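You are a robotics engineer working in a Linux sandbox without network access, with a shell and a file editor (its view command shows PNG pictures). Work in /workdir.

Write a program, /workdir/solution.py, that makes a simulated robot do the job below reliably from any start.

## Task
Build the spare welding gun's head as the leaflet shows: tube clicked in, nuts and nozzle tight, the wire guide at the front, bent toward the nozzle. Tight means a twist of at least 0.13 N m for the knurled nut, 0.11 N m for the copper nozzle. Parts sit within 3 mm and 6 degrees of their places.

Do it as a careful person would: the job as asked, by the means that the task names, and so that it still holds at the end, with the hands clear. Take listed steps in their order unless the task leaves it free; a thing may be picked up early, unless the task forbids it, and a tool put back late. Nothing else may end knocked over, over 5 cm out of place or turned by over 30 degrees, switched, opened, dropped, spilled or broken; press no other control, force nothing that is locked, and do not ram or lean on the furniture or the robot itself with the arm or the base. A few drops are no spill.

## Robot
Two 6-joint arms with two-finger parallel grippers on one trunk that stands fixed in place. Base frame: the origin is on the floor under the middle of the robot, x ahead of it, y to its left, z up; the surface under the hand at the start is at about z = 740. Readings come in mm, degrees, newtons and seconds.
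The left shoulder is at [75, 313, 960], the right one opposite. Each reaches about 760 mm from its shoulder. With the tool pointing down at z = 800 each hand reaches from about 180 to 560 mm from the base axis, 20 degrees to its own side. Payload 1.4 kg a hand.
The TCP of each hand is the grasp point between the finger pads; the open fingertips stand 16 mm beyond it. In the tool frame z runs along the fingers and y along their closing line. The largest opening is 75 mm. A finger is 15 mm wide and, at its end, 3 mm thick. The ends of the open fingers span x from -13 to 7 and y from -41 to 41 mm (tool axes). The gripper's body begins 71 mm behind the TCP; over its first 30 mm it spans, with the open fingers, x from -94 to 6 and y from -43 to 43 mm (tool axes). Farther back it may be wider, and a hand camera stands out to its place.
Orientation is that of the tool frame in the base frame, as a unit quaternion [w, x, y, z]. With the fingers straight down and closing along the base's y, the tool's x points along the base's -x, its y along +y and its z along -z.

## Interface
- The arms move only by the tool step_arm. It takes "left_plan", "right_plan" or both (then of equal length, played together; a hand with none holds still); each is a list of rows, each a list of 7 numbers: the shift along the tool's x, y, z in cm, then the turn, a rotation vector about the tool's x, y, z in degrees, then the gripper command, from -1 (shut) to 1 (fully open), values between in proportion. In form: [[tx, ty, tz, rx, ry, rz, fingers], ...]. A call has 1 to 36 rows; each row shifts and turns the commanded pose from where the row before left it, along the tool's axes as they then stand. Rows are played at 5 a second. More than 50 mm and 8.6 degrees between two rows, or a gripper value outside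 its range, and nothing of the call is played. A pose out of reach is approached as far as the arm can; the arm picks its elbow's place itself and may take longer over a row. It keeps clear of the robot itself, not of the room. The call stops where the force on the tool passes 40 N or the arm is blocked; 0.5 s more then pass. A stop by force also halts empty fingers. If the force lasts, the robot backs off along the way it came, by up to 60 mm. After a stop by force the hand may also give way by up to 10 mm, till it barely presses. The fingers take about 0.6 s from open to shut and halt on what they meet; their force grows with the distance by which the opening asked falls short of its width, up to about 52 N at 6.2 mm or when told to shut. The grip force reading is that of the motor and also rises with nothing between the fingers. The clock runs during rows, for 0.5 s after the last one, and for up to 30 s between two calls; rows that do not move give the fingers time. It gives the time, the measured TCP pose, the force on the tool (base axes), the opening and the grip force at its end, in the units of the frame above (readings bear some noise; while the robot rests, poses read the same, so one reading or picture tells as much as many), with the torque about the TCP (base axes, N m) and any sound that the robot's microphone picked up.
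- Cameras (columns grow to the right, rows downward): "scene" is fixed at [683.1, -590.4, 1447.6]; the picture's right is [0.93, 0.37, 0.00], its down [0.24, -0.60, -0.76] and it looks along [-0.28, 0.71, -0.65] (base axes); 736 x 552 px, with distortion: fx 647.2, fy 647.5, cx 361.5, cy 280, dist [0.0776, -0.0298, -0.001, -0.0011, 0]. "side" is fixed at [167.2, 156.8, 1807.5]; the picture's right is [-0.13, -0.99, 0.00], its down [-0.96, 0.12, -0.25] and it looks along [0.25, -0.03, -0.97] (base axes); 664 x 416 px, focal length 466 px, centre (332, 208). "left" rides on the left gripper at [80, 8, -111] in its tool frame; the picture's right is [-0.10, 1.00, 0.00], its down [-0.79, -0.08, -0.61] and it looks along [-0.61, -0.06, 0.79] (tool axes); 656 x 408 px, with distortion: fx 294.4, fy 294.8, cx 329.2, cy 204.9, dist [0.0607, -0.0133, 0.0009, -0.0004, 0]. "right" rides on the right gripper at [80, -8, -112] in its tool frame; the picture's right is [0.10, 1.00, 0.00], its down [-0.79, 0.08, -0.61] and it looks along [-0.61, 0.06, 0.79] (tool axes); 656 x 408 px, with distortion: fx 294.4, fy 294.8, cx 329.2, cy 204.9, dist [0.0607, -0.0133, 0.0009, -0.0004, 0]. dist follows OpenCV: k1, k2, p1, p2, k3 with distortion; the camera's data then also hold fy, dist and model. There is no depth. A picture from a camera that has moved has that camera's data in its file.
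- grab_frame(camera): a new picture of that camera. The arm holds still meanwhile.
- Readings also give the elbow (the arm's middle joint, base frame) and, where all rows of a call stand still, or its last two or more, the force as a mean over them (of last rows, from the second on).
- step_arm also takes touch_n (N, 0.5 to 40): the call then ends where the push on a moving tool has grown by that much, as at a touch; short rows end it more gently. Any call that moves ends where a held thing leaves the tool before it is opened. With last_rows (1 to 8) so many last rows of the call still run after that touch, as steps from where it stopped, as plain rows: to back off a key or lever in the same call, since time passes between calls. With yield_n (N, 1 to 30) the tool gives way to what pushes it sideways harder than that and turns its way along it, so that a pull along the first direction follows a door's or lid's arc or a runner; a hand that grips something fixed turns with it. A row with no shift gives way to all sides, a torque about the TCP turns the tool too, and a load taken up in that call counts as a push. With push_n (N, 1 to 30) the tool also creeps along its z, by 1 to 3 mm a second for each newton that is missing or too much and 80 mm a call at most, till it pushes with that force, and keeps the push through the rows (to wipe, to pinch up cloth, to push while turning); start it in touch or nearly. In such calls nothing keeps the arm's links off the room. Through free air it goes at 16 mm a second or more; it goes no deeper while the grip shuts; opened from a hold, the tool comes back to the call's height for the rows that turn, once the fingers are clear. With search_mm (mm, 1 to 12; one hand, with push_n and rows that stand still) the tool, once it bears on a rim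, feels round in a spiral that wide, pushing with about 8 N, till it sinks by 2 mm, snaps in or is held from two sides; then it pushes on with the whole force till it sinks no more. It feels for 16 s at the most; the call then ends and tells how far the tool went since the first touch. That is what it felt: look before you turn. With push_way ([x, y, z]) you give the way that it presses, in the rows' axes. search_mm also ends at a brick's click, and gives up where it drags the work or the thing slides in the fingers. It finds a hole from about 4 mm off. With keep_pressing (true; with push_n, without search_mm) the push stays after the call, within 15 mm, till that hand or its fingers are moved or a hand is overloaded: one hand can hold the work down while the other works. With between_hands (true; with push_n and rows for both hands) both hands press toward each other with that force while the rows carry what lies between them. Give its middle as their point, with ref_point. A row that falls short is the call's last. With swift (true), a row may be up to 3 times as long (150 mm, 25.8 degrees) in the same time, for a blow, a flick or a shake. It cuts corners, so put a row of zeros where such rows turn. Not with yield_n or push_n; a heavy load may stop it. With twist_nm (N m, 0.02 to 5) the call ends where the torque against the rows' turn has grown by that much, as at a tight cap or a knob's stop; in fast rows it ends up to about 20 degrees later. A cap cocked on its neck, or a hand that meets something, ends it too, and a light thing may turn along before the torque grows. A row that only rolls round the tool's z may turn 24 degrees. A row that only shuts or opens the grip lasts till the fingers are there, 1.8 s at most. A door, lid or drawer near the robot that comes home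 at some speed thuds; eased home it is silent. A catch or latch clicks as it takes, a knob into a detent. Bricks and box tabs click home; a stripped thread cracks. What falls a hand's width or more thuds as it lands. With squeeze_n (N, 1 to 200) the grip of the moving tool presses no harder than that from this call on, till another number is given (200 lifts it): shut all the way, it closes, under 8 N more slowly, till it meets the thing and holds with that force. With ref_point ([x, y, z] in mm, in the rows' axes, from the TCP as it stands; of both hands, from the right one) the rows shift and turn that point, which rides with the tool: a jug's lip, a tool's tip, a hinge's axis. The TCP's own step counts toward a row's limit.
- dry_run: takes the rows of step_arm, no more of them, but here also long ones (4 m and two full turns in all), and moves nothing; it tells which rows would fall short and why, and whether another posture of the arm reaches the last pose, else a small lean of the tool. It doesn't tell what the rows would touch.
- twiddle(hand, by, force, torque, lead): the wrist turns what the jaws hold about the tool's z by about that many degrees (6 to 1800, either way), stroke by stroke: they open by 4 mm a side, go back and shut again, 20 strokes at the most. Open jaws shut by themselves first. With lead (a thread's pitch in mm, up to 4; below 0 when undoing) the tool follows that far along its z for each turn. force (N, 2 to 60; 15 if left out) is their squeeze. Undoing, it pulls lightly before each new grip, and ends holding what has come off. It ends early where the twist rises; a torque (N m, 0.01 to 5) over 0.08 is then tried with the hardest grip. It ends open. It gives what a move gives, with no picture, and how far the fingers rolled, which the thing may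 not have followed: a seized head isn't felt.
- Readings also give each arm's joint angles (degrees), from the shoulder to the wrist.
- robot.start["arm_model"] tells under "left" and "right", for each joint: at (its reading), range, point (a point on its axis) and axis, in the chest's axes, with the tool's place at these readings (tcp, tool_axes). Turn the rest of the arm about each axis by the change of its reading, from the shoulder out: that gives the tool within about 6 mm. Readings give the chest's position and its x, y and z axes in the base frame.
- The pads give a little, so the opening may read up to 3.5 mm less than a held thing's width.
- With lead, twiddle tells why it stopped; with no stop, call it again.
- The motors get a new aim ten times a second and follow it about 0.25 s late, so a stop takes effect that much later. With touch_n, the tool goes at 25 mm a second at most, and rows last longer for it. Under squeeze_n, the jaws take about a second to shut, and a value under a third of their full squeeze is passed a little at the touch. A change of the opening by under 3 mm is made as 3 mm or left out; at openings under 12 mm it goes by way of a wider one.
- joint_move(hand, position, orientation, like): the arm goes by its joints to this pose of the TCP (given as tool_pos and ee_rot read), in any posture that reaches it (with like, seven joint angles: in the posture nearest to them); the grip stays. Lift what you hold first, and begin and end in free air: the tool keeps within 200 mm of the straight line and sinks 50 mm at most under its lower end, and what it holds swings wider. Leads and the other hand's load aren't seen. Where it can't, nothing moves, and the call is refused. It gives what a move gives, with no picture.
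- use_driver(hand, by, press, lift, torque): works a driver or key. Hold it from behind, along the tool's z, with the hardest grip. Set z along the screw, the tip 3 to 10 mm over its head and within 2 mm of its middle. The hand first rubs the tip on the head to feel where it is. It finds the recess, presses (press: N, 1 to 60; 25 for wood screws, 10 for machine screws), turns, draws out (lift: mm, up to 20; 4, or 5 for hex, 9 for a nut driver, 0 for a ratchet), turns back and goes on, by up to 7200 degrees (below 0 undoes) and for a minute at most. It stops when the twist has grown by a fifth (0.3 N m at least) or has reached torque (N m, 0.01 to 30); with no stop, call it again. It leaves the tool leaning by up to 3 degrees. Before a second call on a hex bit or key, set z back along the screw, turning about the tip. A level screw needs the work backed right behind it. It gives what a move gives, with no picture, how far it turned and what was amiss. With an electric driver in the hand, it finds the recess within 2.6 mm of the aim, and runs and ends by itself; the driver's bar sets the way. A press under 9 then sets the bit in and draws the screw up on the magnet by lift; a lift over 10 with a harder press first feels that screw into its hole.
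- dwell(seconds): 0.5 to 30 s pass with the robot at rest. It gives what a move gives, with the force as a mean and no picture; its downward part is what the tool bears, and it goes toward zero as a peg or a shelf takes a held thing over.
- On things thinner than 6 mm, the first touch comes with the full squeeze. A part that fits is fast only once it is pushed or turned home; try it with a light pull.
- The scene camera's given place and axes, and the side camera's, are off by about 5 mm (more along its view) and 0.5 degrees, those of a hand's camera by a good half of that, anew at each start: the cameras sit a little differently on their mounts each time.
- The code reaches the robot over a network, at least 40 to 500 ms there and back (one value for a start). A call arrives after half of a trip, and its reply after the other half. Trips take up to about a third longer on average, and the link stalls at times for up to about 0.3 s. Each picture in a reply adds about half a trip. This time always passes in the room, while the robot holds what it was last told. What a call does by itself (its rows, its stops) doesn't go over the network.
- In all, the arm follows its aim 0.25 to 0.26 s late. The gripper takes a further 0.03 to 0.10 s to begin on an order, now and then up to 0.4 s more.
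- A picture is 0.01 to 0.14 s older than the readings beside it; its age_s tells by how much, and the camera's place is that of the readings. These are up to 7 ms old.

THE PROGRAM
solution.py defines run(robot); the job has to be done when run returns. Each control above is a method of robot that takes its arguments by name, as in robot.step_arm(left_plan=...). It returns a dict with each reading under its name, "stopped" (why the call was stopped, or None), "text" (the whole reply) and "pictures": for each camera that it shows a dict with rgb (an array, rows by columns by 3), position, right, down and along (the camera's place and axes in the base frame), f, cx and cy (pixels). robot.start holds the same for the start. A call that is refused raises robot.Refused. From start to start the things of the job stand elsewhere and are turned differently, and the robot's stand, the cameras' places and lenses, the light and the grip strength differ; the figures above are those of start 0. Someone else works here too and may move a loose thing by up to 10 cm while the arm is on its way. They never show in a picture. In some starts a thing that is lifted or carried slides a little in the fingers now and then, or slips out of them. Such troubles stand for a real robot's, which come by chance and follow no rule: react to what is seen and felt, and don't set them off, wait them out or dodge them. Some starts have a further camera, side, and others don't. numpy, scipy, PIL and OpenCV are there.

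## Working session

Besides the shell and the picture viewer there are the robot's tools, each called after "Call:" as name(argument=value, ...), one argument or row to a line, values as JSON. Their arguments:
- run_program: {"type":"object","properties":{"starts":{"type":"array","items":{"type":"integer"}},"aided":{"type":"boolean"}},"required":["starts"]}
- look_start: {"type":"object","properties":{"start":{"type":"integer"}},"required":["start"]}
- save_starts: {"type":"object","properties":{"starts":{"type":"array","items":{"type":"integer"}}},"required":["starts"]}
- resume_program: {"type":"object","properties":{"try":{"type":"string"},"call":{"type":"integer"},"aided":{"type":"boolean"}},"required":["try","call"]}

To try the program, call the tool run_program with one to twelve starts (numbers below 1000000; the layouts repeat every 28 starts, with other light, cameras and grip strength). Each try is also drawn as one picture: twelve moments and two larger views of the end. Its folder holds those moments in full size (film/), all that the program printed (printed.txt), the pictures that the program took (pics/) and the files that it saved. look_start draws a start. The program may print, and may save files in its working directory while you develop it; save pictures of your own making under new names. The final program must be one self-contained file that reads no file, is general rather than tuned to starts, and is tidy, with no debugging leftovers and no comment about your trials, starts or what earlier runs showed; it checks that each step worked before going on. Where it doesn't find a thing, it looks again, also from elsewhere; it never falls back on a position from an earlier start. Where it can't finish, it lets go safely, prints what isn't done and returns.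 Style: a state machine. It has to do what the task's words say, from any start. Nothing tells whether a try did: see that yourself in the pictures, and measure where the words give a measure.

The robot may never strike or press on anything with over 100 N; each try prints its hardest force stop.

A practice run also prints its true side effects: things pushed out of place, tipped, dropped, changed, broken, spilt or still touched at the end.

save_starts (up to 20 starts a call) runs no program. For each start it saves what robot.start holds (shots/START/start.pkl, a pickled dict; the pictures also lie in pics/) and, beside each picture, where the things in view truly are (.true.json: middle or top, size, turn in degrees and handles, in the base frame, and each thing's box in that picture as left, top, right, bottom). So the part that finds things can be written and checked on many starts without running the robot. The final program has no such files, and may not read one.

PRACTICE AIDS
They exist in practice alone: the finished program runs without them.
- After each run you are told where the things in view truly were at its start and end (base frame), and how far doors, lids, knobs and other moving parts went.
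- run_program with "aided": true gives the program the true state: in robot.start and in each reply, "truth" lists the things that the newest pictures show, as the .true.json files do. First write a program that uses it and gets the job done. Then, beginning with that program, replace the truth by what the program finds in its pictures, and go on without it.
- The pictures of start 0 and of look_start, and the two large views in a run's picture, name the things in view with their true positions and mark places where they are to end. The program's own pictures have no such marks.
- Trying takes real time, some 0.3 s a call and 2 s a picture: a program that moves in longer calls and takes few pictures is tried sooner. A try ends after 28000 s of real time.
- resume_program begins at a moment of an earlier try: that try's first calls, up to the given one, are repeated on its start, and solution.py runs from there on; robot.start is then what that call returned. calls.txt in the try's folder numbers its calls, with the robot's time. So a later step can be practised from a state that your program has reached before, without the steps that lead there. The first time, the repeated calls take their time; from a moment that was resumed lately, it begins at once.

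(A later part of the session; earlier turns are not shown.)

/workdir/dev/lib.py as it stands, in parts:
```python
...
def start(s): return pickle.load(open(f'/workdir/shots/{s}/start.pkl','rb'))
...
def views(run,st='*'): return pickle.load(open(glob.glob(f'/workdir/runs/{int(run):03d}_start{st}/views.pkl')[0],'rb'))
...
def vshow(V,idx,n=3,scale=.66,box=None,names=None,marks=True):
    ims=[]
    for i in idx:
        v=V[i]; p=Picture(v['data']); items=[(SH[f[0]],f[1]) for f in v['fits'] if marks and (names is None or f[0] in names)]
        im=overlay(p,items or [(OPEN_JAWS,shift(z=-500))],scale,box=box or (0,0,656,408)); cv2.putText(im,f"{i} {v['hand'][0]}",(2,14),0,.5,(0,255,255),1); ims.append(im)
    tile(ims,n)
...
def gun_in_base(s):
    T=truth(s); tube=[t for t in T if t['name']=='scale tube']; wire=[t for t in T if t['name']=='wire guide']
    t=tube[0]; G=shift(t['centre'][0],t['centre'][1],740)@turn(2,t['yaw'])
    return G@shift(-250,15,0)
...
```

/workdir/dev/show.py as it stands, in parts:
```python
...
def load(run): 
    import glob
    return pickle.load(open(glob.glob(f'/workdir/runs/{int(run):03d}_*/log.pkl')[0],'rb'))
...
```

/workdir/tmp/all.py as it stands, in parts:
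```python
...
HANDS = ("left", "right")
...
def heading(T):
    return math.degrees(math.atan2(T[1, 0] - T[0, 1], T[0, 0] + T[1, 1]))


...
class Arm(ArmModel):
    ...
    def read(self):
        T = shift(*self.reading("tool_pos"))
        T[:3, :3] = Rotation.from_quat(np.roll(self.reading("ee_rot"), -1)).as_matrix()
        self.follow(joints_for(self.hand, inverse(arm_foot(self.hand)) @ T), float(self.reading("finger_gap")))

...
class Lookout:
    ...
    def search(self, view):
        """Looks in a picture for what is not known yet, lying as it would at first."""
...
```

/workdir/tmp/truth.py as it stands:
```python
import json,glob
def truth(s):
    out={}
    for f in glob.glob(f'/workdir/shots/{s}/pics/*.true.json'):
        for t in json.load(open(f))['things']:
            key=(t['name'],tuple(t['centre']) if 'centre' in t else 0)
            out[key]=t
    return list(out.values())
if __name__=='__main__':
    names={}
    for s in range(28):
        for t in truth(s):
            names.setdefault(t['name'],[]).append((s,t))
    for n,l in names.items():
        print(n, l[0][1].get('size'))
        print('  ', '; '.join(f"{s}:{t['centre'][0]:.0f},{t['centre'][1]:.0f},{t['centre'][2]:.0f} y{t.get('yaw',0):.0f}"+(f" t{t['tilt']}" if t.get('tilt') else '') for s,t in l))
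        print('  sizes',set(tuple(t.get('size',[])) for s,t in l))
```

```bash
cd /workdir; sed -n 1,14p tmp/top.txt | cut -c1-110; for s in 0 14 4 3 21; do echo "== $s $(grep -m1 'width' runs/033_start$s/trace.txt | cut -c1-50) hovers $(grep -c hover runs/033_start$s/trace.txt)"; grep LEDGE runs/033_start$s/trace.txt | sed 's/LEDGE off //; s/tilt //; s/corner /c/' ; done
```

```text
top - 04:51:57 up  3:52,  0 users,  load average: 0.00, 0.03, 0.14
Tasks: 78 total, 1 running, 77 sleep, 0 d-sleep, 0 stopped, 0 zombie
%Cpu(s):  0.0 us,  0.0 sy,  0.0 ni,100.0 id,  0.0 wa,  0.0 hi,  0.0 si,  0.0 st 
MiB Mem :   3984.7 total,   3781.8 free,    285.3 used,     83.2 buff/cache     
MiB Swap:      0.0 total,      0.0 free,      0.0 used.   3699.4 avail Mem 

  PID USER      PR  NI    VIRT    RES    SHR S  %CPU  %MEM     TIME+ COMMAND
  440 root      20   0   20612  15004   5556 S   4.9   0.4   1:05.59 python3.13
    1 root      10 -10   65316  13228   9888 S   0.0   0.3   0:34.46 process_a+
    2 root      20   0       0      0      0 S   0.0   0.0   0:00.00 kthreadd
    3 root      20   0       0      0      0 S   0.0   0.0   0:00.00 pool_work+
    4 root       0 -20       0      0      0 I   0.0   0.0   0:00.00 kworker/R+
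    5 root       0 -20       0      0      0 I   0.0   0.0   0:00.00 kworker/R+
    6 root       0 -20       0      0      0 I   0.0   0.0   0:00.00 kworker/R+
== 0   left width 40 open 58 skew 0.0 tilt 20->20 tcp [ hovers 10
3 2.5 c0 h0 3.4 rot [3.9 -1.8 0.2] F 0.0 res [-6.3]
7 3.5 c1 h0 1.9 rot [3.1 2.4 0.4] F 5.7 res [-0.7 -0.7 3.3 -0.1 3.1 -0.2 2.5 0.0 2.9]
3 4.5 c3 h0 3.5 rot [-4.7 3.0 0.0] F 1.2 res [-0.6 -0.2 2.5 -0.3 2.9 -0.4 2.4 -0.1 2.5]
7 2.5 c1 h0 1.5 rot [2.0 1.7 0.7] F 2.7 res [-0.9 -0.1 2.7 -1.1 -8.7]
3 3.5 c3 h0 2.2 rot [-2.9 2.7 0.2] F 1.2 res [-0.5 0.1 2.1 -0.1 2.0 -0.2 1.9 -0.2 1.9]
7 4.5 c2 h0 1.6 rot [-3.9 -4.4 -0.6] F 3.4 res [2.2 2.9 -0.2 3.1 -8.8]
3 2.5 c0 h0 2.7 rot [2.6 -3.0 -0.3] F 3.9 res [1.5 2.1 -0.0 2.1 0.0 2.1 -0.4 2.1 -0.6]
7 3.5 c0 h0 1.8 rot [3.2 -2.0 0.1] F -0.2 res [-7.2]
3 4.5 c2 h0 2.2 rot [-3.3 -3.4 -0.1] F 3.2 res [1.4 2.8 -0.3 2.4 -0.3 2.1 -0.1 2.5 -0.2]
7 2.5 c3 h0 2.4 rot [-3.6 2.5 -0.3] F 3.2 res [-0.2 -2.6]
3 3.5 c3 h0 2.5 rot [-3.0 2.5 -0.0] F 2.1 res [-0.5 -0.2 2.0 -1.8 -9.7]
7 4.5 c2 h0 2.7 rot [-3.3 -4.0 -0.4] F 1.0 res [-0.5 -4.4]
3 2.5 c0 h0 2.3 rot [2.7 -1.3 -0.1] F -0.2 res [-5.0]
7 3.5 c3 h0 2.3 rot [-3.2 2.9 0.0] F 1.9 res [-0.4 -1.5 -9.1]
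3 4.5 c2 h0 3.0 rot [-2.9 -3.2 -0.5] F 4.4 res [1.4 2.3 -0.2 2.4 -0.4 2.3 0.1 2.4 -0.3]
7 2.5 c2 h0 1.5 rot [-3.1 -0.5 -0.5] F 0.8 res [-0.7 -2.3 -10.4]
3 3.5 c3 h0 3.4 rot [-2.5 1.4 -0.3] F 5.6 res [7.2 -0.2 2.5 -0.6 2.1 -0.3 2.7 -0.4 2.4]
7 4.5 c1 h0 2.2 rot [2.6 4.1 -0.0] F -0.1 res [-6.9]
3 2.5 c2 h0 2.4 rot [-2.4 -1.9 -0.8] F 2.1 res [0.8 2.5 -0.1 2.2 -0.3 2.5 -0.2 2.5 -0.2]
7 3.5 c1 h0 3.0 rot [3.1 1.1 -0.1] F 3.9 res [-0.6 -0.5 2.2 -0.3 2.6 -8.3]
== 14   right width 40 open 49 skew 0.0 tilt 20->20 tcp  hovers 16
3 2.5 c0 h0 0.5 rot [4.0 1.9 -0.4] F 3.4 res [-0.9 -3.0]
7 3.5 c3 h0 3.2 rot [-4.1 -2.9 -0.2] F -1.1 res [-9.3]
3 4.5 c3 h0 5.7 rot [-2.1 -1.1 -0.1] F 6.6 res [8.8 9.0 10.6 10.6 10.3 9.5 10.6 10.3 10.0]
7 2.5 c0 h0 2.7 rot [2.7 2.2 0.2] F -0.3 res [-6.9]
3 3.5 c2 h0 2.7 rot [-2.7 2.8 -0.0] F 0.8 res [-5.5]
7 4.5 c1 h0 3.3 rot [3.9 -3.5 -0.2] F 0.6 res [-5.8]
3 2.5 c1 h0 3.2 rot [2.0 -1.4 -0.2] F 0.7 res [-9.4]
7 3.5 c2 h0 3.9 rot [-4.3 2.7 0.4] F 0.8 res [-4.7]
3 4.5 c3 h0 4.9 rot [-2.1 -2.1 -0.1] F 6.0 res [9.2 8.8 11.3 10.0 10.1 9.5 10.9 10.0 10.0]
7 2.5 c2 h0 0.4 rot [-2.8 2.4 -0.1] F -0.2 res [-4.5]
3 3.5 c0 h0 1.5 rot [3.6 2.5 0.4] F 0.9 res [-5.9]
7 4.5 c1 h0 3.1 rot [4.0 -3.7 0.6] F -0.7 res [-8.8]
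3 2.5 c3 h0 1.8 rot [-1.9 -1.9 0.1] F -0.3 res [-6.8]
7 3.5 c2 h0 2.9 rot [-2.2 2.5 0.1] F 0.7 res [-3.8]
3 4.5 c0 h0 3.7 rot [4.2 4.0 -0.1] F -0.2 res [-10.2]
7 2.5 c1 h0 3.4 rot [2.0 -2.1 -0.4] F -1.3 res [-9.7]
3 3.5 c2 h0 4.0 rot [-2.9 3.0 -0.1] F -0.5 res [-7.3]
7 4.5 c3 h0 2.1 rot [-1.3 -2.5 0.2] F 6.2 res [9.2 9.0 11.8 10.1 10.4 9.7 11.5 10.6 10.4]
3 2.5 c0 h0 -0.1 rot [2.1 1.8 -0.1] F -0.5 res [-11.8]
7 3.5 c3 h0 1.8 rot [-3.4 -3.4 0.2] F -1.1 res [-12.4]
== 4   left width 40 open 58 skew 0.0 tilt 0->0 tcp [-2 hovers 5
3 2.5 c0 h0 5.0 rot [2.3 -1.4 0.0] F -0.1 res [-6.9]
7 3.5 c1 h0 1.7 rot [-3.3 -3.8 -0.2] F 0.7 res [-6.0]
3 4.5 c3 h0 1.7 rot [-3.9 4.3 0.3] F -1.0 res [-4.3]
7 2.5 c2 h0 2.3 rot [3.1 3.8 -0.1] F 0.0 res [-2.7]
3 3.5 c3 h0 2.9 rot [-2.5 2.9 -0.6] F 0.5 res [-3.9]
7 4.5 c1 h0 2.1 rot [-4.7 -4.1 -0.0] F 1.2 res [-2.2 -5.2]
3 2.5 c2 h0 2.6 rot [2.2 1.3 0.5] F -0.3 res [-3.2]
7 3.5 c2 h0 3.3 rot [3.4 3.2 -0.5] F 0.5 res [-1.8 -3.6]
3 4.5 c0 h0 2.9 rot [4.2 -4.0 0.4] F 3.0 res [-2.3 -2.5 -3.8]
7 2.5 c1 h0 3.0 rot [-2.1 -1.2 -0.1] F 0.5 res [-4.8]
3 3.5 c0 h0 2.4 rot [2.6 -3.2 0.2] F 2.4 res [-1.8 -2.1 -4.9]
7 4.5 c1 h0 1.6 rot [-4.6 -3.5 -0.3] F 1.6 res [-2.3 -5.7]
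3 2.5 c2 h0 1.9 rot [1.8 1.2 0.4] F 0.3 res [-4.4]
7 3.5 c3 h0 2.1 rot [-3.0 3.0 0.1] F 0.3 res [-3.4]
3 4.5 c3 h0 2.0 rot [-3.4 3.5 0.1] F -0.6 res [-3.5]
7 2.5 c3 h0 1.6 rot [-2.0 2.1 -0.1] F 0.9 res [-3.0]
3 3.5 c1 h0 3.9 rot [-2.1 -4.4 -0.1] F -0.5 res [-5.9]
7 4.5 c1 h0 2.4 rot [-4.3 -4.5 -0.7] F 0.3 res [-4.4]
3 2.5 c3 h0 1.7 rot [-3.0 1.7 0.2] F -0.7 res [-3.3]
7 3.5 c2 h0 2.2 rot [2.9 1.9 -0.5] F 1.1 res [-3.9]
== 3   left width 40 open 68 skew 24.0 tilt 30->30 tcp  hovers 2
3 2.5 c1 h0 3.8 rot [1.0 1.1 0.3] F 3.2 res [-0.6 -6.3]
7 3.5 c1 h0 2.6 rot [2.4 2.4 -0.2] F -0.2 res [-8.4]
3 4.5 c3 h0 2.2 rot [-4.2 4.2 -0.2] F -1.0 res [-6.5]
7 2.5 c0 h0 3.5 rot [2.9 -2.0 -0.1] F -0.8 res [-4.8]
3 3.5 c3 h0 3.9 rot [-2.1 2.4 0.3] F 0.3 res [-2.5 -4.3]
7 4.5 c0 h0 1.8 rot [5.1 -4.4 -0.1] F 0.2 res [-3.1]
3 2.5 c1 h0 3.2 rot [1.4 0.9 -0.4] F 3.1 res [0.3 -8.8]
7 3.5 c0 h0 4.6 rot [3.7 -3.1 -0.3] F -0.1 res [-6.2]
3 4.5 c1 h0 3.2 rot [2.2 3.1 -0.1] F 0.4 res [-6.6]
7 2.5 c3 h0 3.8 rot [-1.3 1.5 0.0] F 0.4 res [-4.2]
3 3.5 c1 h0 1.7 rot [3.0 1.5 0.1] F 0.2 res [-8.5]
7 4.5 c1 h0 3.2 rot [4.6 2.0 0.3] F 2.7 res [-3.1]
3 2.5 c3 h0 2.5 rot [-1.8 1.2 -0.0] F -0.5 res [-1.9 -5.0]
7 3.5 c1 h0 3.2 rot [3.1 1.9 0.5] F 3.8 res [-3.6]
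3 4.5 c2 h0 3.5 rot [-3.0 -4.1 0.5] F 5.1 res [1.6 2.1 -5.1]
7 2.5 c0 h0 3.5 rot [2.4 -2.7 -0.1] F 0.0 res [-5.0]
3 3.5 c1 h0 3.3 rot [2.6 1.9 0.2] F -0.4 res [-8.6]
7 4.5 c3 h0 3.4 rot [-4.9 4.0 0.2] F -3.0 res [-8.0]
3 2.5 c0 h0 2.0 rot [3.1 -1.7 -0.3] F 2.0 res [-7.2]
7 3.5 c0 h0 3.5 rot [3.7 -2.4 -0.3] F -0.8 res [-5.1]
== 21   left width 40 open 58 skew 0.0 tilt 20->20 tcp [ hovers 14
3 2.5 c2 h0 2.2 rot [-2.5 -0.9 -0.0] F -0.4 res [-7.8]
7 3.5 c0 h0 1.6 rot [3.6 -2.7 0.2] F 0.3 res [-5.5]
3 4.5 c0 h0 2.4 rot [3.5 -3.6 -0.3] F 4.9 res [1.8 2.4 -8.6]
7 2.5 c1 h0 1.7 rot [1.5 1.5 0.4] F 3.2 res [-0.2 -8.7]
3 3.5 c0 h0 3.1 rot [4.3 -3.0 -0.3] F 4.4 res [1.2 -9.1]
7 4.5 c1 h0 2.6 rot [2.8 4.2 0.4] F 0.2 res [-8.0]
3 2.5 c0 h0 1.9 rot [2.3 -1.1 -0.0] F 3.4 res [0.4 1.8 -10.1]
7 3.5 c2 h0 2.2 rot [-3.6 -3.2 -0.2] F 1.1 res [-1.6 -5.8]
3 4.5 c0 h0 3.2 rot [3.0 -3.2 -0.1] F -0.4 res [-6.7]
7 2.5 c1 h0 3.8 rot [2.5 0.8 -0.3] F 3.5 res [0.1 -8.3]
3 3.5 c0 h0 3.0 rot [2.4 -2.0 -0.0] F 3.3 res [0.7 -9.8]
7 4.5 c3 h0 2.1 rot [-3.4 3.0 0.2] F 0.7 res [-4.3]
3 2.5 c0 h0 3.4 rot [1.9 -2.2 -0.4] F 1.8 res [0.5 1.7 -9.4]
7 3.5 c3 h0 2.0 rot [-3.8 3.2 0.1] F -1.3 res [-5.3]
3 4.5 c1 h0 3.2 rot [3.3 3.8 -0.1] F -0.1 res [-5.4]
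7 2.5 c1 h0 3.9 rot [2.1 1.5 0.1] F 0.6 res [-5.5]
3 3.5 c2 h0 2.1 rot [-2.3 -2.1 -0.1] F 1.8 res [0.8 1.8 -8.2]
7 4.5 c3 h0 1.9 rot [-3.9 3.5 -0.2] F -0.1 res [-0.0 -9.0]
3 2.5 c2 h0 2.2 rot [-1.6 -2.2 0.2] F 3.7 res [0.5 2.1 -7.3]
7 3.5 c3 h0 4.2 rot [-1.0 0.2 0.0] F 3.8 res [8.5 8.4 12.9 9.0 11.7 8.5 12.4 9.3 11.8]
```

```bash
cd /workdir; sed -n 1,32p runs/033_start9/trace.txt | cut -c1-200; cat > dev/lg.py <<'EOF'
import pickle,sys,glob,re
L=pickle.load(open(glob.glob(f'/workdir/runs/{int(sys.argv[1]):03d}_start{sys.argv[2]}/log.pkl')[0],'rb'))
import numpy as np; np.set_printoptions(precision=1,suppress=True,linewidth=200)
h=sys.argv[3]; i=['left','right'].index(h)
for e in L:
    if int(sys.argv[4])<=e['call']<=int(sys.argv[5]):
        g=lambda k: (re.search(h+'_'+k+r': (.*)',e['text']) or [0,''])[1]
        print(e['call'],e['name'][:4],{k:v for k,v in e['kw'].items() if k!='push_way'} or '',e['tool'][i][:3,3],'q',e['q'][i],'F',g('wrist_force'),'gap',g('finger_gap'),g('finger_force'))
EOF
python dev/lg.py 33 9 left 36 50;  python dev/lg.py 33 9 left 73 76
```

```text
[0] t=0 SURVEY collimator lens
  unknown: []
== checkpoint 0 call 31 t=55.9 real=92
[31] t=56 NEXT_PART collimator lens
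[31] t=56 PLAN collimator lens
  left width 40 open 49 skew 0.0 tilt 40->40 tcp [-11.8 0.0 18.6] FIT at [-387.4 -56.4 -0.2] lean 0
[31] t=56 APPROACH collimator lens
   v12 coll q0.86 c0.88 n133; fron q0.79 c0.82 n111
[33] t=61 TAKE collimator lens
[46] TROUBLE the collimator lens is not between the fingers
[46] t=74 RECOVER collimator lens
[48] t=78 PLAN collimator lens
  left width 40 open 49 skew 0.0 tilt 40->40 tcp [-11.8 0.0 18.6] FIT at [-387.5 -56.4 -0.2] lean 0
[48] t=78 APPROACH collimator lens
[50] TROUBLE the collimator lens is not where it was
[50] t=84 RECOVER collimator lens
[52] t=88 PLAN collimator lens
[52] t=88 FIND collimator lens
   [75] stopped: stopped in row 5 (left hand): the arm was blocked (hand on something outside) (c=m)
[75] TROUBLE the left arm was stopped on its way
[75] t=139 RECOVER collimator lens
[77] t=144 PLAN collimator lens
[77] t=144 FIND collimator lens
   [100] stopped: stopped in row 5 (left hand): the arm was blocked (hand on something outside) (c=m)
[100] TROUBLE the left arm was stopped on its way
[100] t=189 RECOVER collimator lens
[102] t=193 PLAN collimator lens
[102] t=193 FIND collimator lens
   [125] stopped: stopped in row 5 (left hand): the arm was blocked (hand on something outside) (c=m)
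[125] TROUBLE the left arm was stopped on its way
[125] t=235 RECOVER collimator lens
[127] t=239 PLAN collimator lens
36 step  [-365.1  -63.1   29.3] q [ 12.4  37.  109.5  32.5 127.   90.9] F [-1.9, 1.7, -0.8] gap 49.0 0.1
37 step  [-368.   -62.3   29.9] q [ 12.   37.  109.4  32.3 127.   90. ] F [3.1, -1.9, -1.5] gap 49.0 0.2
38 step  [-366.5  -62.9   30. ] q [ 12.2  37.  109.3  32.5 127.   90.1] F [-1.3, 0.5, -0.6] gap 49.0 0.1
39 step  [-366.5  -62.5   30. ] q [ 12.2  37.  109.3  32.6 126.9  90.3] F [-2.7, 1.2, 0.2] gap 49.0 0.1
40 step  [-372.   -55.1   27.5] q [ 11.1  37.4 109.4  29.8 126.9  88.5] F [1.6, -2.4, 3.6] gap 49.0 0.2
41 step  [-372.8  -54.9   27. ] q [ 11.   37.5 109.5  29.6 127.1  88.3] F [0.4, -3.6, 7.8] gap 49.0 0.3
42 step  [-374.   -54.9   26.4] q [ 10.9  37.6 109.6  29.3 127.1  88.3] F [-1.9, -3.9, 10.5] gap 49.0 0.1
43 step  [-374.2  -55.    25.9] q [ 10.9  37.6 109.7  29.1 127.2  88.3] F [-0.9, -4.2, 14.9] gap 49.0 0.3
44 step  [-374.1  -55.    25.6] q [ 10.9  37.6 109.8  29.  127.2  88.1] F [0.6, -5.6, 16.4] gap 49.0 0.1
45 step  [-374.6  -55.2   25.1] q [ 10.8  37.7 109.8  28.9 127.1  88. ] F [-0.8, -7.5, 20.4] gap 49.0 0.2
46 step {'squeeze_n': 30} [-388.3  -56.1   21.1] q [  9.8  38.5 110.5  27.6 129.6  88.7] F [-1.5, -2.6, 14.6] gap 0.0 19.8
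47 step  [-388.3  -56.1   21. ] q [  9.8  38.5 110.5  27.5 129.6  88.7] F [-2.0, -3.2, 15.5] gap 0.0 19.4
48 step  [-387.   -63.8   23.8] q [  9.   37.3 110.6  30.  126.8  89.1] F [1.9, 0.0, 0.5] gap 9.9 0.0
49 step  [-353.2  -69.3   44.5] q [ 14.5  35.2 108.3  37.9 126.7  93.6] F [-1.1, 1.1, -2.6] gap 15.9 0.0
50 grab {'camera': 'left'} [-353.2  -69.3   44.5] q [ 14.5  35.2 108.3  37.9 126.7  93.6] F  gap  
73 step  [-531.2  -11.2  176.8] q [-21.3  35.8  70.9  56.3  86.1   1.6] F [1.9, -11.4, -3.2] gap 16.8 0.0
74 grab {'camera': 'left'} [-531.2  -11.2  176.8] q [-21.3  35.8  70.9  56.3  86.1   1.6] F  gap  
75 step  [-524.8  -42.1  198.7] q [-21.7  28.6  76.9  58.2  86.4   1.1] F [-8.0, -4.1, -0.9] gap 16.8 0.0
76 step  [-525.   -40.   196.7] q [-21.6  29.2  76.5  58.2  86.5   1.1] F [-6.7, -2.5, -3.2] gap 16.8 0.1
```

View /workdir/runs/033_start9/film.png

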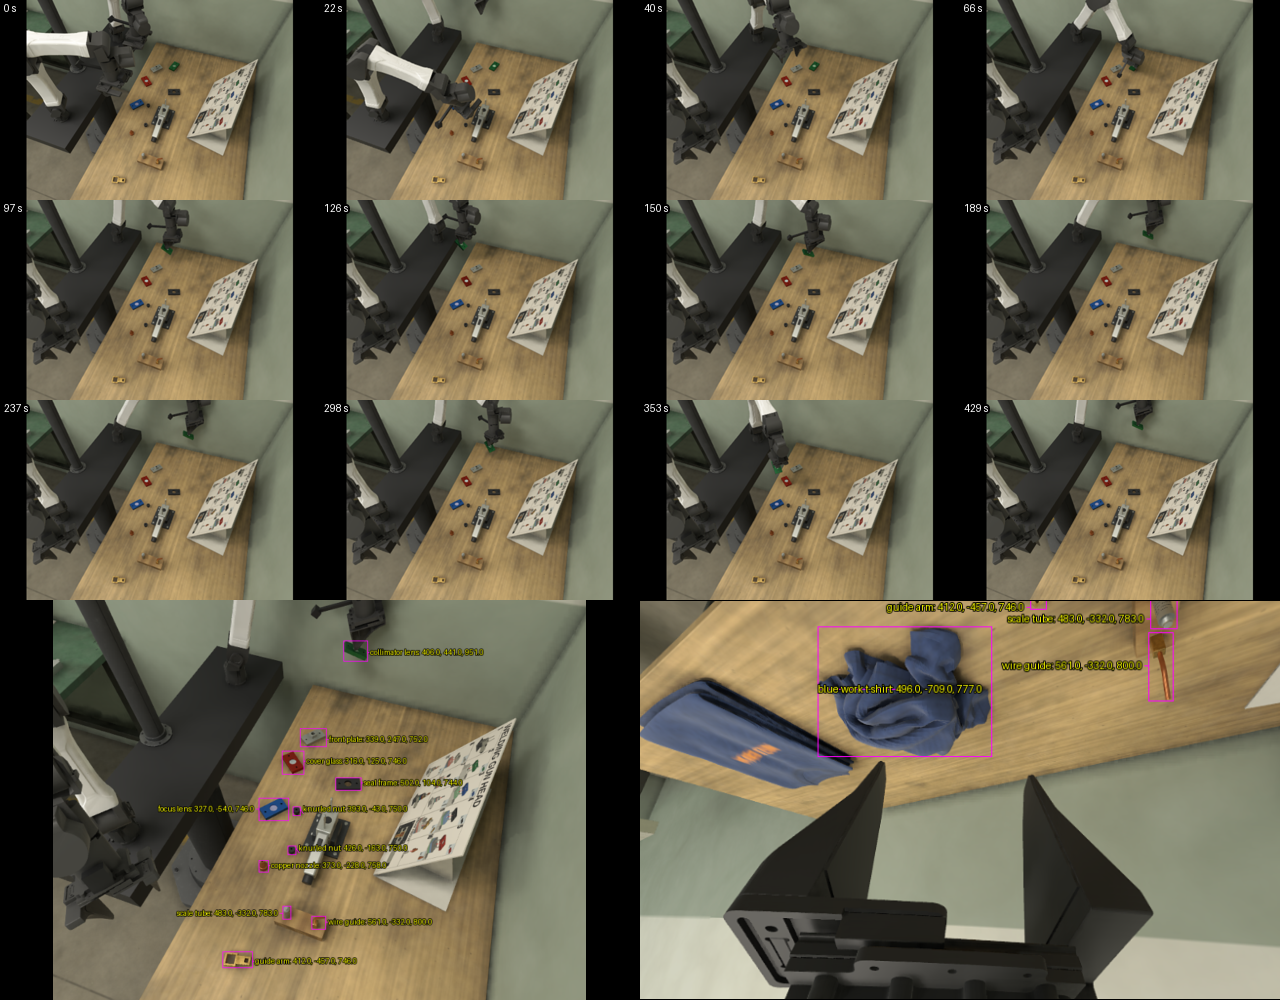

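```bash
cd /workdir; cat dev/k3.py dev/k4.py | cut -c1-200; cat > dev/fr1.py <<'EOF'
exec(open('/workdir/dev/lib.py').read())
import re
def rows(run,st):
    L=pickle.load(open(f'/workdir/runs/{run:03d}_start{st}/log.pkl','rb')); T=open(f'/workdir/runs/{run:03d}_start{st}/trace.txt').read()
    marks=[(int(a),b) for a,b in re.findall(r'^\[(\d+)\] t=\d+ (\w+)',T,re.M)]
    for e in L: e['state']=[b for a,b in marks if a<e['call']][-1]
    return L
if __name__=='__main__':
    L=rows(32,0); i=0; prev=None
    for e in L:
        if e['name']=='step_arm' and prev is not None and e['state'] in('TAKE','APPROACH') and e['call']<122:
            print(e['call'],e['state'][:2],'dcmd',(e['cmd'][i]-prev['cmd'][i]).round(2),'dq',(e['q'][i]-prev['q'][i]).round(2),'lead',(e['cmd'][i]-e['q'][i]).round(2))
        prev=e
EOF
python dev/fr1.py
```

```text
exec(open('/workdir/dev/lib.py').read())
ims=[]
for run,st,idx in ((14,0,(1,2,4)),(10,0,(1,2,3,7,8,9)),(10,14,(2,8,9))):
  V=views(run,st)
  for i in idx:
    v=V[i]; p=Picture(v['data']); g=[f for f in v['fits'] if f[0]=='gun']
    if not g: continue
    M=g[0][1]; c=p.pixels(apply(M,np.array([[-26,0,140.],[26,0,140],[-26,0,150]])))
    w=int(max(norm(c[0]-c[1])*.75,30)); m=(c[0]+c[1])/2
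    im=crop(p.rgb,m[0],m[1],2*w,int(1.3*w),400/(2*w),True); im=np.clip(255*(im/200.)**.7,0,255).astype(np.uint8); cv2.putText(im,f'{run} {st} {i}',(2,14),0,.5,(0,255,255),1); ims.append(im)
tile(ims,4)
exec(open('/workdir/dev/lib.py').read())
L=[l for l in pickle.load(open('runs/014_start0/log.pkl','rb')) if l['tag']=='play' and (41<=l['call']<=63 or l['call']>78)]
A=[];Y=[]
for l in L:
    q=l['q']; T=links('left',q)[-1]; J=[]
    for e in np.eye(6):
        U=links('left',q+.01*e)[-1]; J.append(np.r_[(U[:3,3]-T[:3,3])/1000/(.01*RAD),Rotation.from_matrix(U[:3,:3]@T[:3,:3].T).as_rotvec()/(.01*RAD)])
    Ji=np.linalg.inv(np.array(J)); A.append(np.c_[-Ji*(l['cmd']-(q+l['j'])/2),Ji]); Y.append(np.r_[l['F'],l['M']])
A=np.array(A);Y=np.array(Y)
k=np.linalg.lstsq(A[:,:3].reshape(-1,12),Y[:,:3].ravel(),rcond=1e-4)[0]; print(k,(A@k-Y).std(0),Y.std(0))
for K in ([1.4,1.4,1.4,.175,.175,.175],[1.4,1.4,1.4,.7,.175,.175]):
  P=A[:,:,:6]@np.array(K); print((P-Y).std(0))
P=A[:,:,:6]@np.array([1.4,1.4,1.4,.175,.175,.175])
for l,p,y in list(zip(L,P,Y))[:23]: print(l['call'],p,y)
27 AP dcmd [ 11.5    5.54  39.07 -11.    15.17 -50.63] dq [ 11.43   5.59  38.57 -10.98  14.88 -50.41] lead [ 0.24  0.32  0.15 -0.18  0.17 -0.41]
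29 TA dcmd [-0.81  2.54  3.25 -5.63  0.27 -1.42] dq [-0.39  2.53  3.2  -5.64  0.26 -1.51] lead [-0.18  0.33  0.2  -0.17  0.18 -0.32]
30 TA dcmd [-0.35  0.03  0.    0.02  0.02  0.08] dq [-0.39 -0.05  0.41 -0.27 -0.12 -0.39] lead [-0.14  0.41 -0.2   0.13  0.31  0.15]
31 TA dcmd [-0.04  0.07 -0.32  0.24  0.11  0.39] dq [-0.1   0.19 -0.08  0.14  0.07  0.29] lead [-0.07  0.28 -0.44  0.23  0.35  0.25]
32 TA dcmd [ 0.04 -0.09 -0.26  0.13  0.05  0.16] dq [-0.06  0.13 -0.5   0.26 -0.04  0.08] lead [ 0.03  0.07 -0.2   0.1   0.45  0.33]
33 TA dcmd [-0.63  1.67  1.54 -3.58  0.27 -0.65] dq [-0.49  1.18  1.32 -3.35  0.52 -0.23] lead [-0.11  0.57  0.02 -0.13  0.2  -0.08]
34 TA dcmd [-0.12  0.41  0.16 -0.17 -0.19 -0.33] dq [-0.07  0.49  0.27 -0.28 -0.05 -0.17] lead [-0.17  0.49 -0.09 -0.02  0.05 -0.24]
35 TA dcmd [0. 0. 0. 0. 0. 0.] dq [-0.14  0.05  0.09 -0.09  0.07 -0.29] lead [-0.03  0.44 -0.19  0.07 -0.02  0.05]
36 TA dcmd [-0.   -3.59 -0.54  4.13  0.    0.  ] dq [-0.05 -2.84 -0.21  3.28  0.08  0.09] lead [ 0.01 -0.31 -0.52  0.92 -0.1  -0.04]
57 AP dcmd [ -11.41    1.15   16.49  -29.72   14.44 -131.  ] dq [ -11.38    0.6    15.55  -28.68   14.12 -131.22] lead [-0.12  0.34  0.19 -0.38  0.19 -0.12]
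59 TA dcmd [-0.07  4.26 -0.78 -3.42  0.14 -0.03] dq [-0.21  4.15 -0.08 -3.65 -0.1  -0.2 ] lead [ 0.03  0.44 -0.51 -0.15  0.43  0.05]
60 TA dcmd [ 0.15  0.09 -0.56  0.18  0.21  0.16] dq [ 0.13  0.15 -0.67 -0.03  0.3   0.23] lead [ 0.05  0.38 -0.39  0.06  0.34 -0.02]
61 TA dcmd [ 0.37  2.64 -1.04 -1.45  0.05  0.26] dq [ 0.21  2.44 -0.64 -1.72  0.02  0.42] lead [ 0.21  0.59 -0.79  0.33  0.37 -0.18]
62 TA dcmd [0. 0. 0. 0. 0. 0.] dq [-0.01  0.18 -0.58  0.26  0.17 -0.15] lead [ 0.23  0.41 -0.21  0.07  0.19 -0.04]
63 TA dcmd [ 0.01 -2.51 -1.13  3.63  0.01  0.01] dq [ 0.16 -1.6  -0.26  3.14  0.12  0.09] lead [ 0.07 -0.5  -1.08  0.57  0.08 -0.12]
64 TA dcmd [-0.11 -0.72 -0.7   0.39 -0.08 -0.06] dq [-0.08 -0.62 -1.26  0.91  0.1  -0.05] lead [ 0.05 -0.6  -0.52  0.05 -0.1  -0.13]
108 AP dcmd [ -2.59  -6.31  14.48 -10.26  -3.9   -1.06] dq [-2.23 -5.56 12.71 -9.05 -3.44 -0.68] lead [-0.24 -0.81  0.55 -0.18 -0.29 -0.54]
110 TA dcmd [ 0.24  3.31 -2.29 -1.84 -0.32  0.42] dq [ 0.23  1.78 -0.83 -2.42 -0.21  0.  ] lead [-0.23  0.72 -0.91  0.4  -0.4  -0.12]
111 TA dcmd [ 0.02  1.23 -1.16  0.45 -0.07  0.34] dq [-0.26  1.35 -1.4   0.42 -0.28  0.07] lead [ 0.06  0.6  -0.66  0.43 -0.2   0.15]
112 TA dcmd [ 0.24  0.15 -0.03  0.11  0.15  0.28] dq [ 0.27  0.21 -0.12  0.    0.04  0.58] lead [ 0.03  0.53 -0.57  0.54 -0.09 -0.15]
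113 TA dcmd [ 0.57  2.59 -1.45 -1.11  0.32  0.31] dq [ 0.4   2.55 -1.21 -1.07  0.01  0.19] lead [ 0.2   0.57 -0.81  0.5   0.22 -0.03]
114 TA dcmd [ 0.15  0.03 -0.18 -0.04  0.26  0.1 ] dq [ 0.16  0.47 -0.93  0.29  0.15  0.08] lead [ 0.18  0.13 -0.07  0.17  0.32 -0.  ]
115 TA dcmd [0. 0. 0. 0. 0. 0.] dq [-0.   -0.04 -0.   -0.05 -0.02 -0.15] lead [ 0.18  0.17 -0.07  0.22  0.35  0.14]
116 TA dcmd [-0.02 -2.1  -1.27  3.38 -0.01 -0.02] dq [ 0.   -0.96 -0.73  3.46 -0.    0.05] lead [ 0.16 -0.97 -0.6   0.14  0.34  0.08]
117 TA dcmd [-0.01 -0.91 -0.42 -0.07  0.01 -0.05] dq [-0.11 -1.09 -0.65  0.23  0.11  0.03] lead [ 0.26 -0.79 -0.37 -0.16  0.24 -0.01]
```

```bash
cd /workdir; cat > dev/fr2.py <<'EOF'
exec(open('/workdir/dev/fr1.py').read().split("if __name__")[0])
for run,st in ((32,0),(32,14),(33,9),(33,3),(33,4),(33,21)):
  L=rows(run,st)
  for i,h in enumerate(HANDS):
    D=[];Y=[];Q=[]
    for p,e in zip(L,L[1:]):
        d=e['cmd'][i]-p['cmd'][i]
        if e['name']=='step_arm' and e['state'] in('TAKE','CHECK','RECOVER') and 'stopped' not in e['text'] and 1<np.abs(d).max()<12:
            F=np.array(eval(re.search(h+r'_wrist_force: (.*)',e['text'])[1]))
            if abs(F[2])<6: D.append(d); Y.append(e['cmd'][i]-e['q'][i]); Q.append(e['q'][i])
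    if len(D)<6: continue
    D,Y,Q=map(np.array,(D,Y,Q)); out=''
    for j in range(6):
        k=np.abs(D[:,j])>(1.2 if j in(1,2,3) else .6)
        if k.sum()<4 or abs(np.sign(D[k,j]).mean())>.9: out+=f' | j{j} n{k.sum()}'; continue
        A=np.c_[np.ones(k.sum()),np.sign(D[k,j])]; c=np.linalg.lstsq(A,Y[k,j],rcond=None)[0]
        out+=f' | j{j} n{k.sum()} b{c[0]:.2f} d{c[1]:.2f} r{(Y[k,j]-A@c).std():.2f}'
    print(run,st,h[0],out)
EOF
python dev/fr2.py
```

```text
32 0 l  | j0 n6 | j1 n26 b-0.23 d0.51 r0.30 | j2 n24 b-0.17 d0.23 r0.47 | j3 n34 b0.17 d0.08 r0.36 | j4 n1 | j5 n6 b0.06 d0.20 r0.12
32 14 r  | j0 n5 b0.20 d0.20 r0.07 | j1 n20 b0.08 d0.58 r0.38 | j2 n20 b-0.31 d0.01 r0.93 | j3 n26 b-0.21 d0.19 r0.57 | j4 n1 | j5 n7 b0.17 d0.26 r0.10
33 9 l  | j0 n2 | j1 n4 b0.31 d0.32 r0.41 | j2 n8 b-0.02 d0.18 r0.26 | j3 n10 b0.03 d0.47 r0.49 | j4 n1 | j5 n2
```

```bash
cd /workdir; cat > dev/w4.py <<'EOF'
exec(open('/workdir/dev/lib.py').read())
for s in range(28):
    d=start(s); G=gun_in_base(s); print(s,G[:2,3].round(),round(heading(G)),np.round(d['left_tool_pos']),np.round(d['right_tool_pos']),end=' || ' if s%2==0 else '\n')
V=views(33,9); 
idx=[i for i,v in enumerate(V) if 60<v['call']<76]; print([(i,V[i]['call']) for i in idx])
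vshow(V,[6,7]+idx[-4:],3,.66,marks=False)
EOF
python dev/w4.py
```

```text
0 [498.  68.] -90 [ 230.  495. 1023.] [ 400. -300.  884.] || 1 [548.  18.] -90 [ 299.  158. 1024.] [ 271. -450. 1023.]
2 [498.  68.] -90 [ 254.  468. 1017.] [ 257.  -95. 1024.] || 3 [498.  18.] -90 [ 257.  465. 1022.] [ 259.  -88. 1024.]
4 [410. 294.] -45 [ 285.  364. 1023.] [ 394. -302.  884.] || 5 [498. -82.] -90 [ 247.  114. 1024.] [ 301. -143. 1024.]
6 [498.  18.] -90 [ 265.   71. 1024.] [ 295. -161. 1025.] || 7 [498.  18.] -90 [ 252.  470. 1021.] [ 261.  -81. 1024.]
8 [498.  68.] -90 [ 244.  482. 1023.] [ 256.  -96. 1024.] || 9 [498. -82.] -90 [ 253.  104. 1024.] [ 280. -180. 1023.]
10 [498.  18.] -90 [ 254.  103. 1023.] [ 270. -451. 1022.] || 11 [548.  68.] -90 [ 269.  452. 1022.] [ 283. -175. 1024.]
12 [498.  18.] -90 [ 259.  463. 1022.] [ 266. -462. 1023.] || 13 [498.  18.] -90 [ 257.   93. 1024.] [ 257. -466. 1022.]
14 [498. -82.] -90 [ 293.  416. 1022.] [ 285. -173. 1024.] || 15 [498. 118.] -90 [ 253.  470. 1023.] [ 269. -451. 1022.]
16 [498.  18.] -90 [ 266.   60. 1023.] [ 248. -481. 1023.] || 17 [498.  18.] -90 [ 250.  112. 1024.] [ 284. -175. 1024.]
18 [498.  18.] -90 [ 289.  168. 1024.] [ 270. -451. 1021.] || 19 [498.  18.] -90 [ 262.   78. 1024.] [ 251. -472. 1022.]
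20 [498. -82.] -90 [ 290.  422. 1022.] [ 312. -240. 1024.] || 21 [498.  68.] -90 [ 296.  154. 1024.] [ 274. -446. 1021.]
22 [498. 118.] -90 [ 310.  244. 1024.] [ 398. -301.  884.] || 23 [498.  18.] -90 [ 266.  456. 1022.] [ 256. -466. 1022.]
24 [498. -82.] -90 [ 306.  299. 1024.] [ 220. -506. 1024.] || 25 [498. 118.] -90 [ 310.  246. 1024.] [ 397. -302.  884.]
26 [498. -32.] -90 [ 261.   79. 1024.] [ 302. -142. 1024.] || 27 [498.  18.] -90 [ 277.  439. 1022.] [ 296. -160. 1025.]
[(18, 62), (19, 64), (20, 66), (21, 68), (22, 70), (23, 72), (24, 74)]
```

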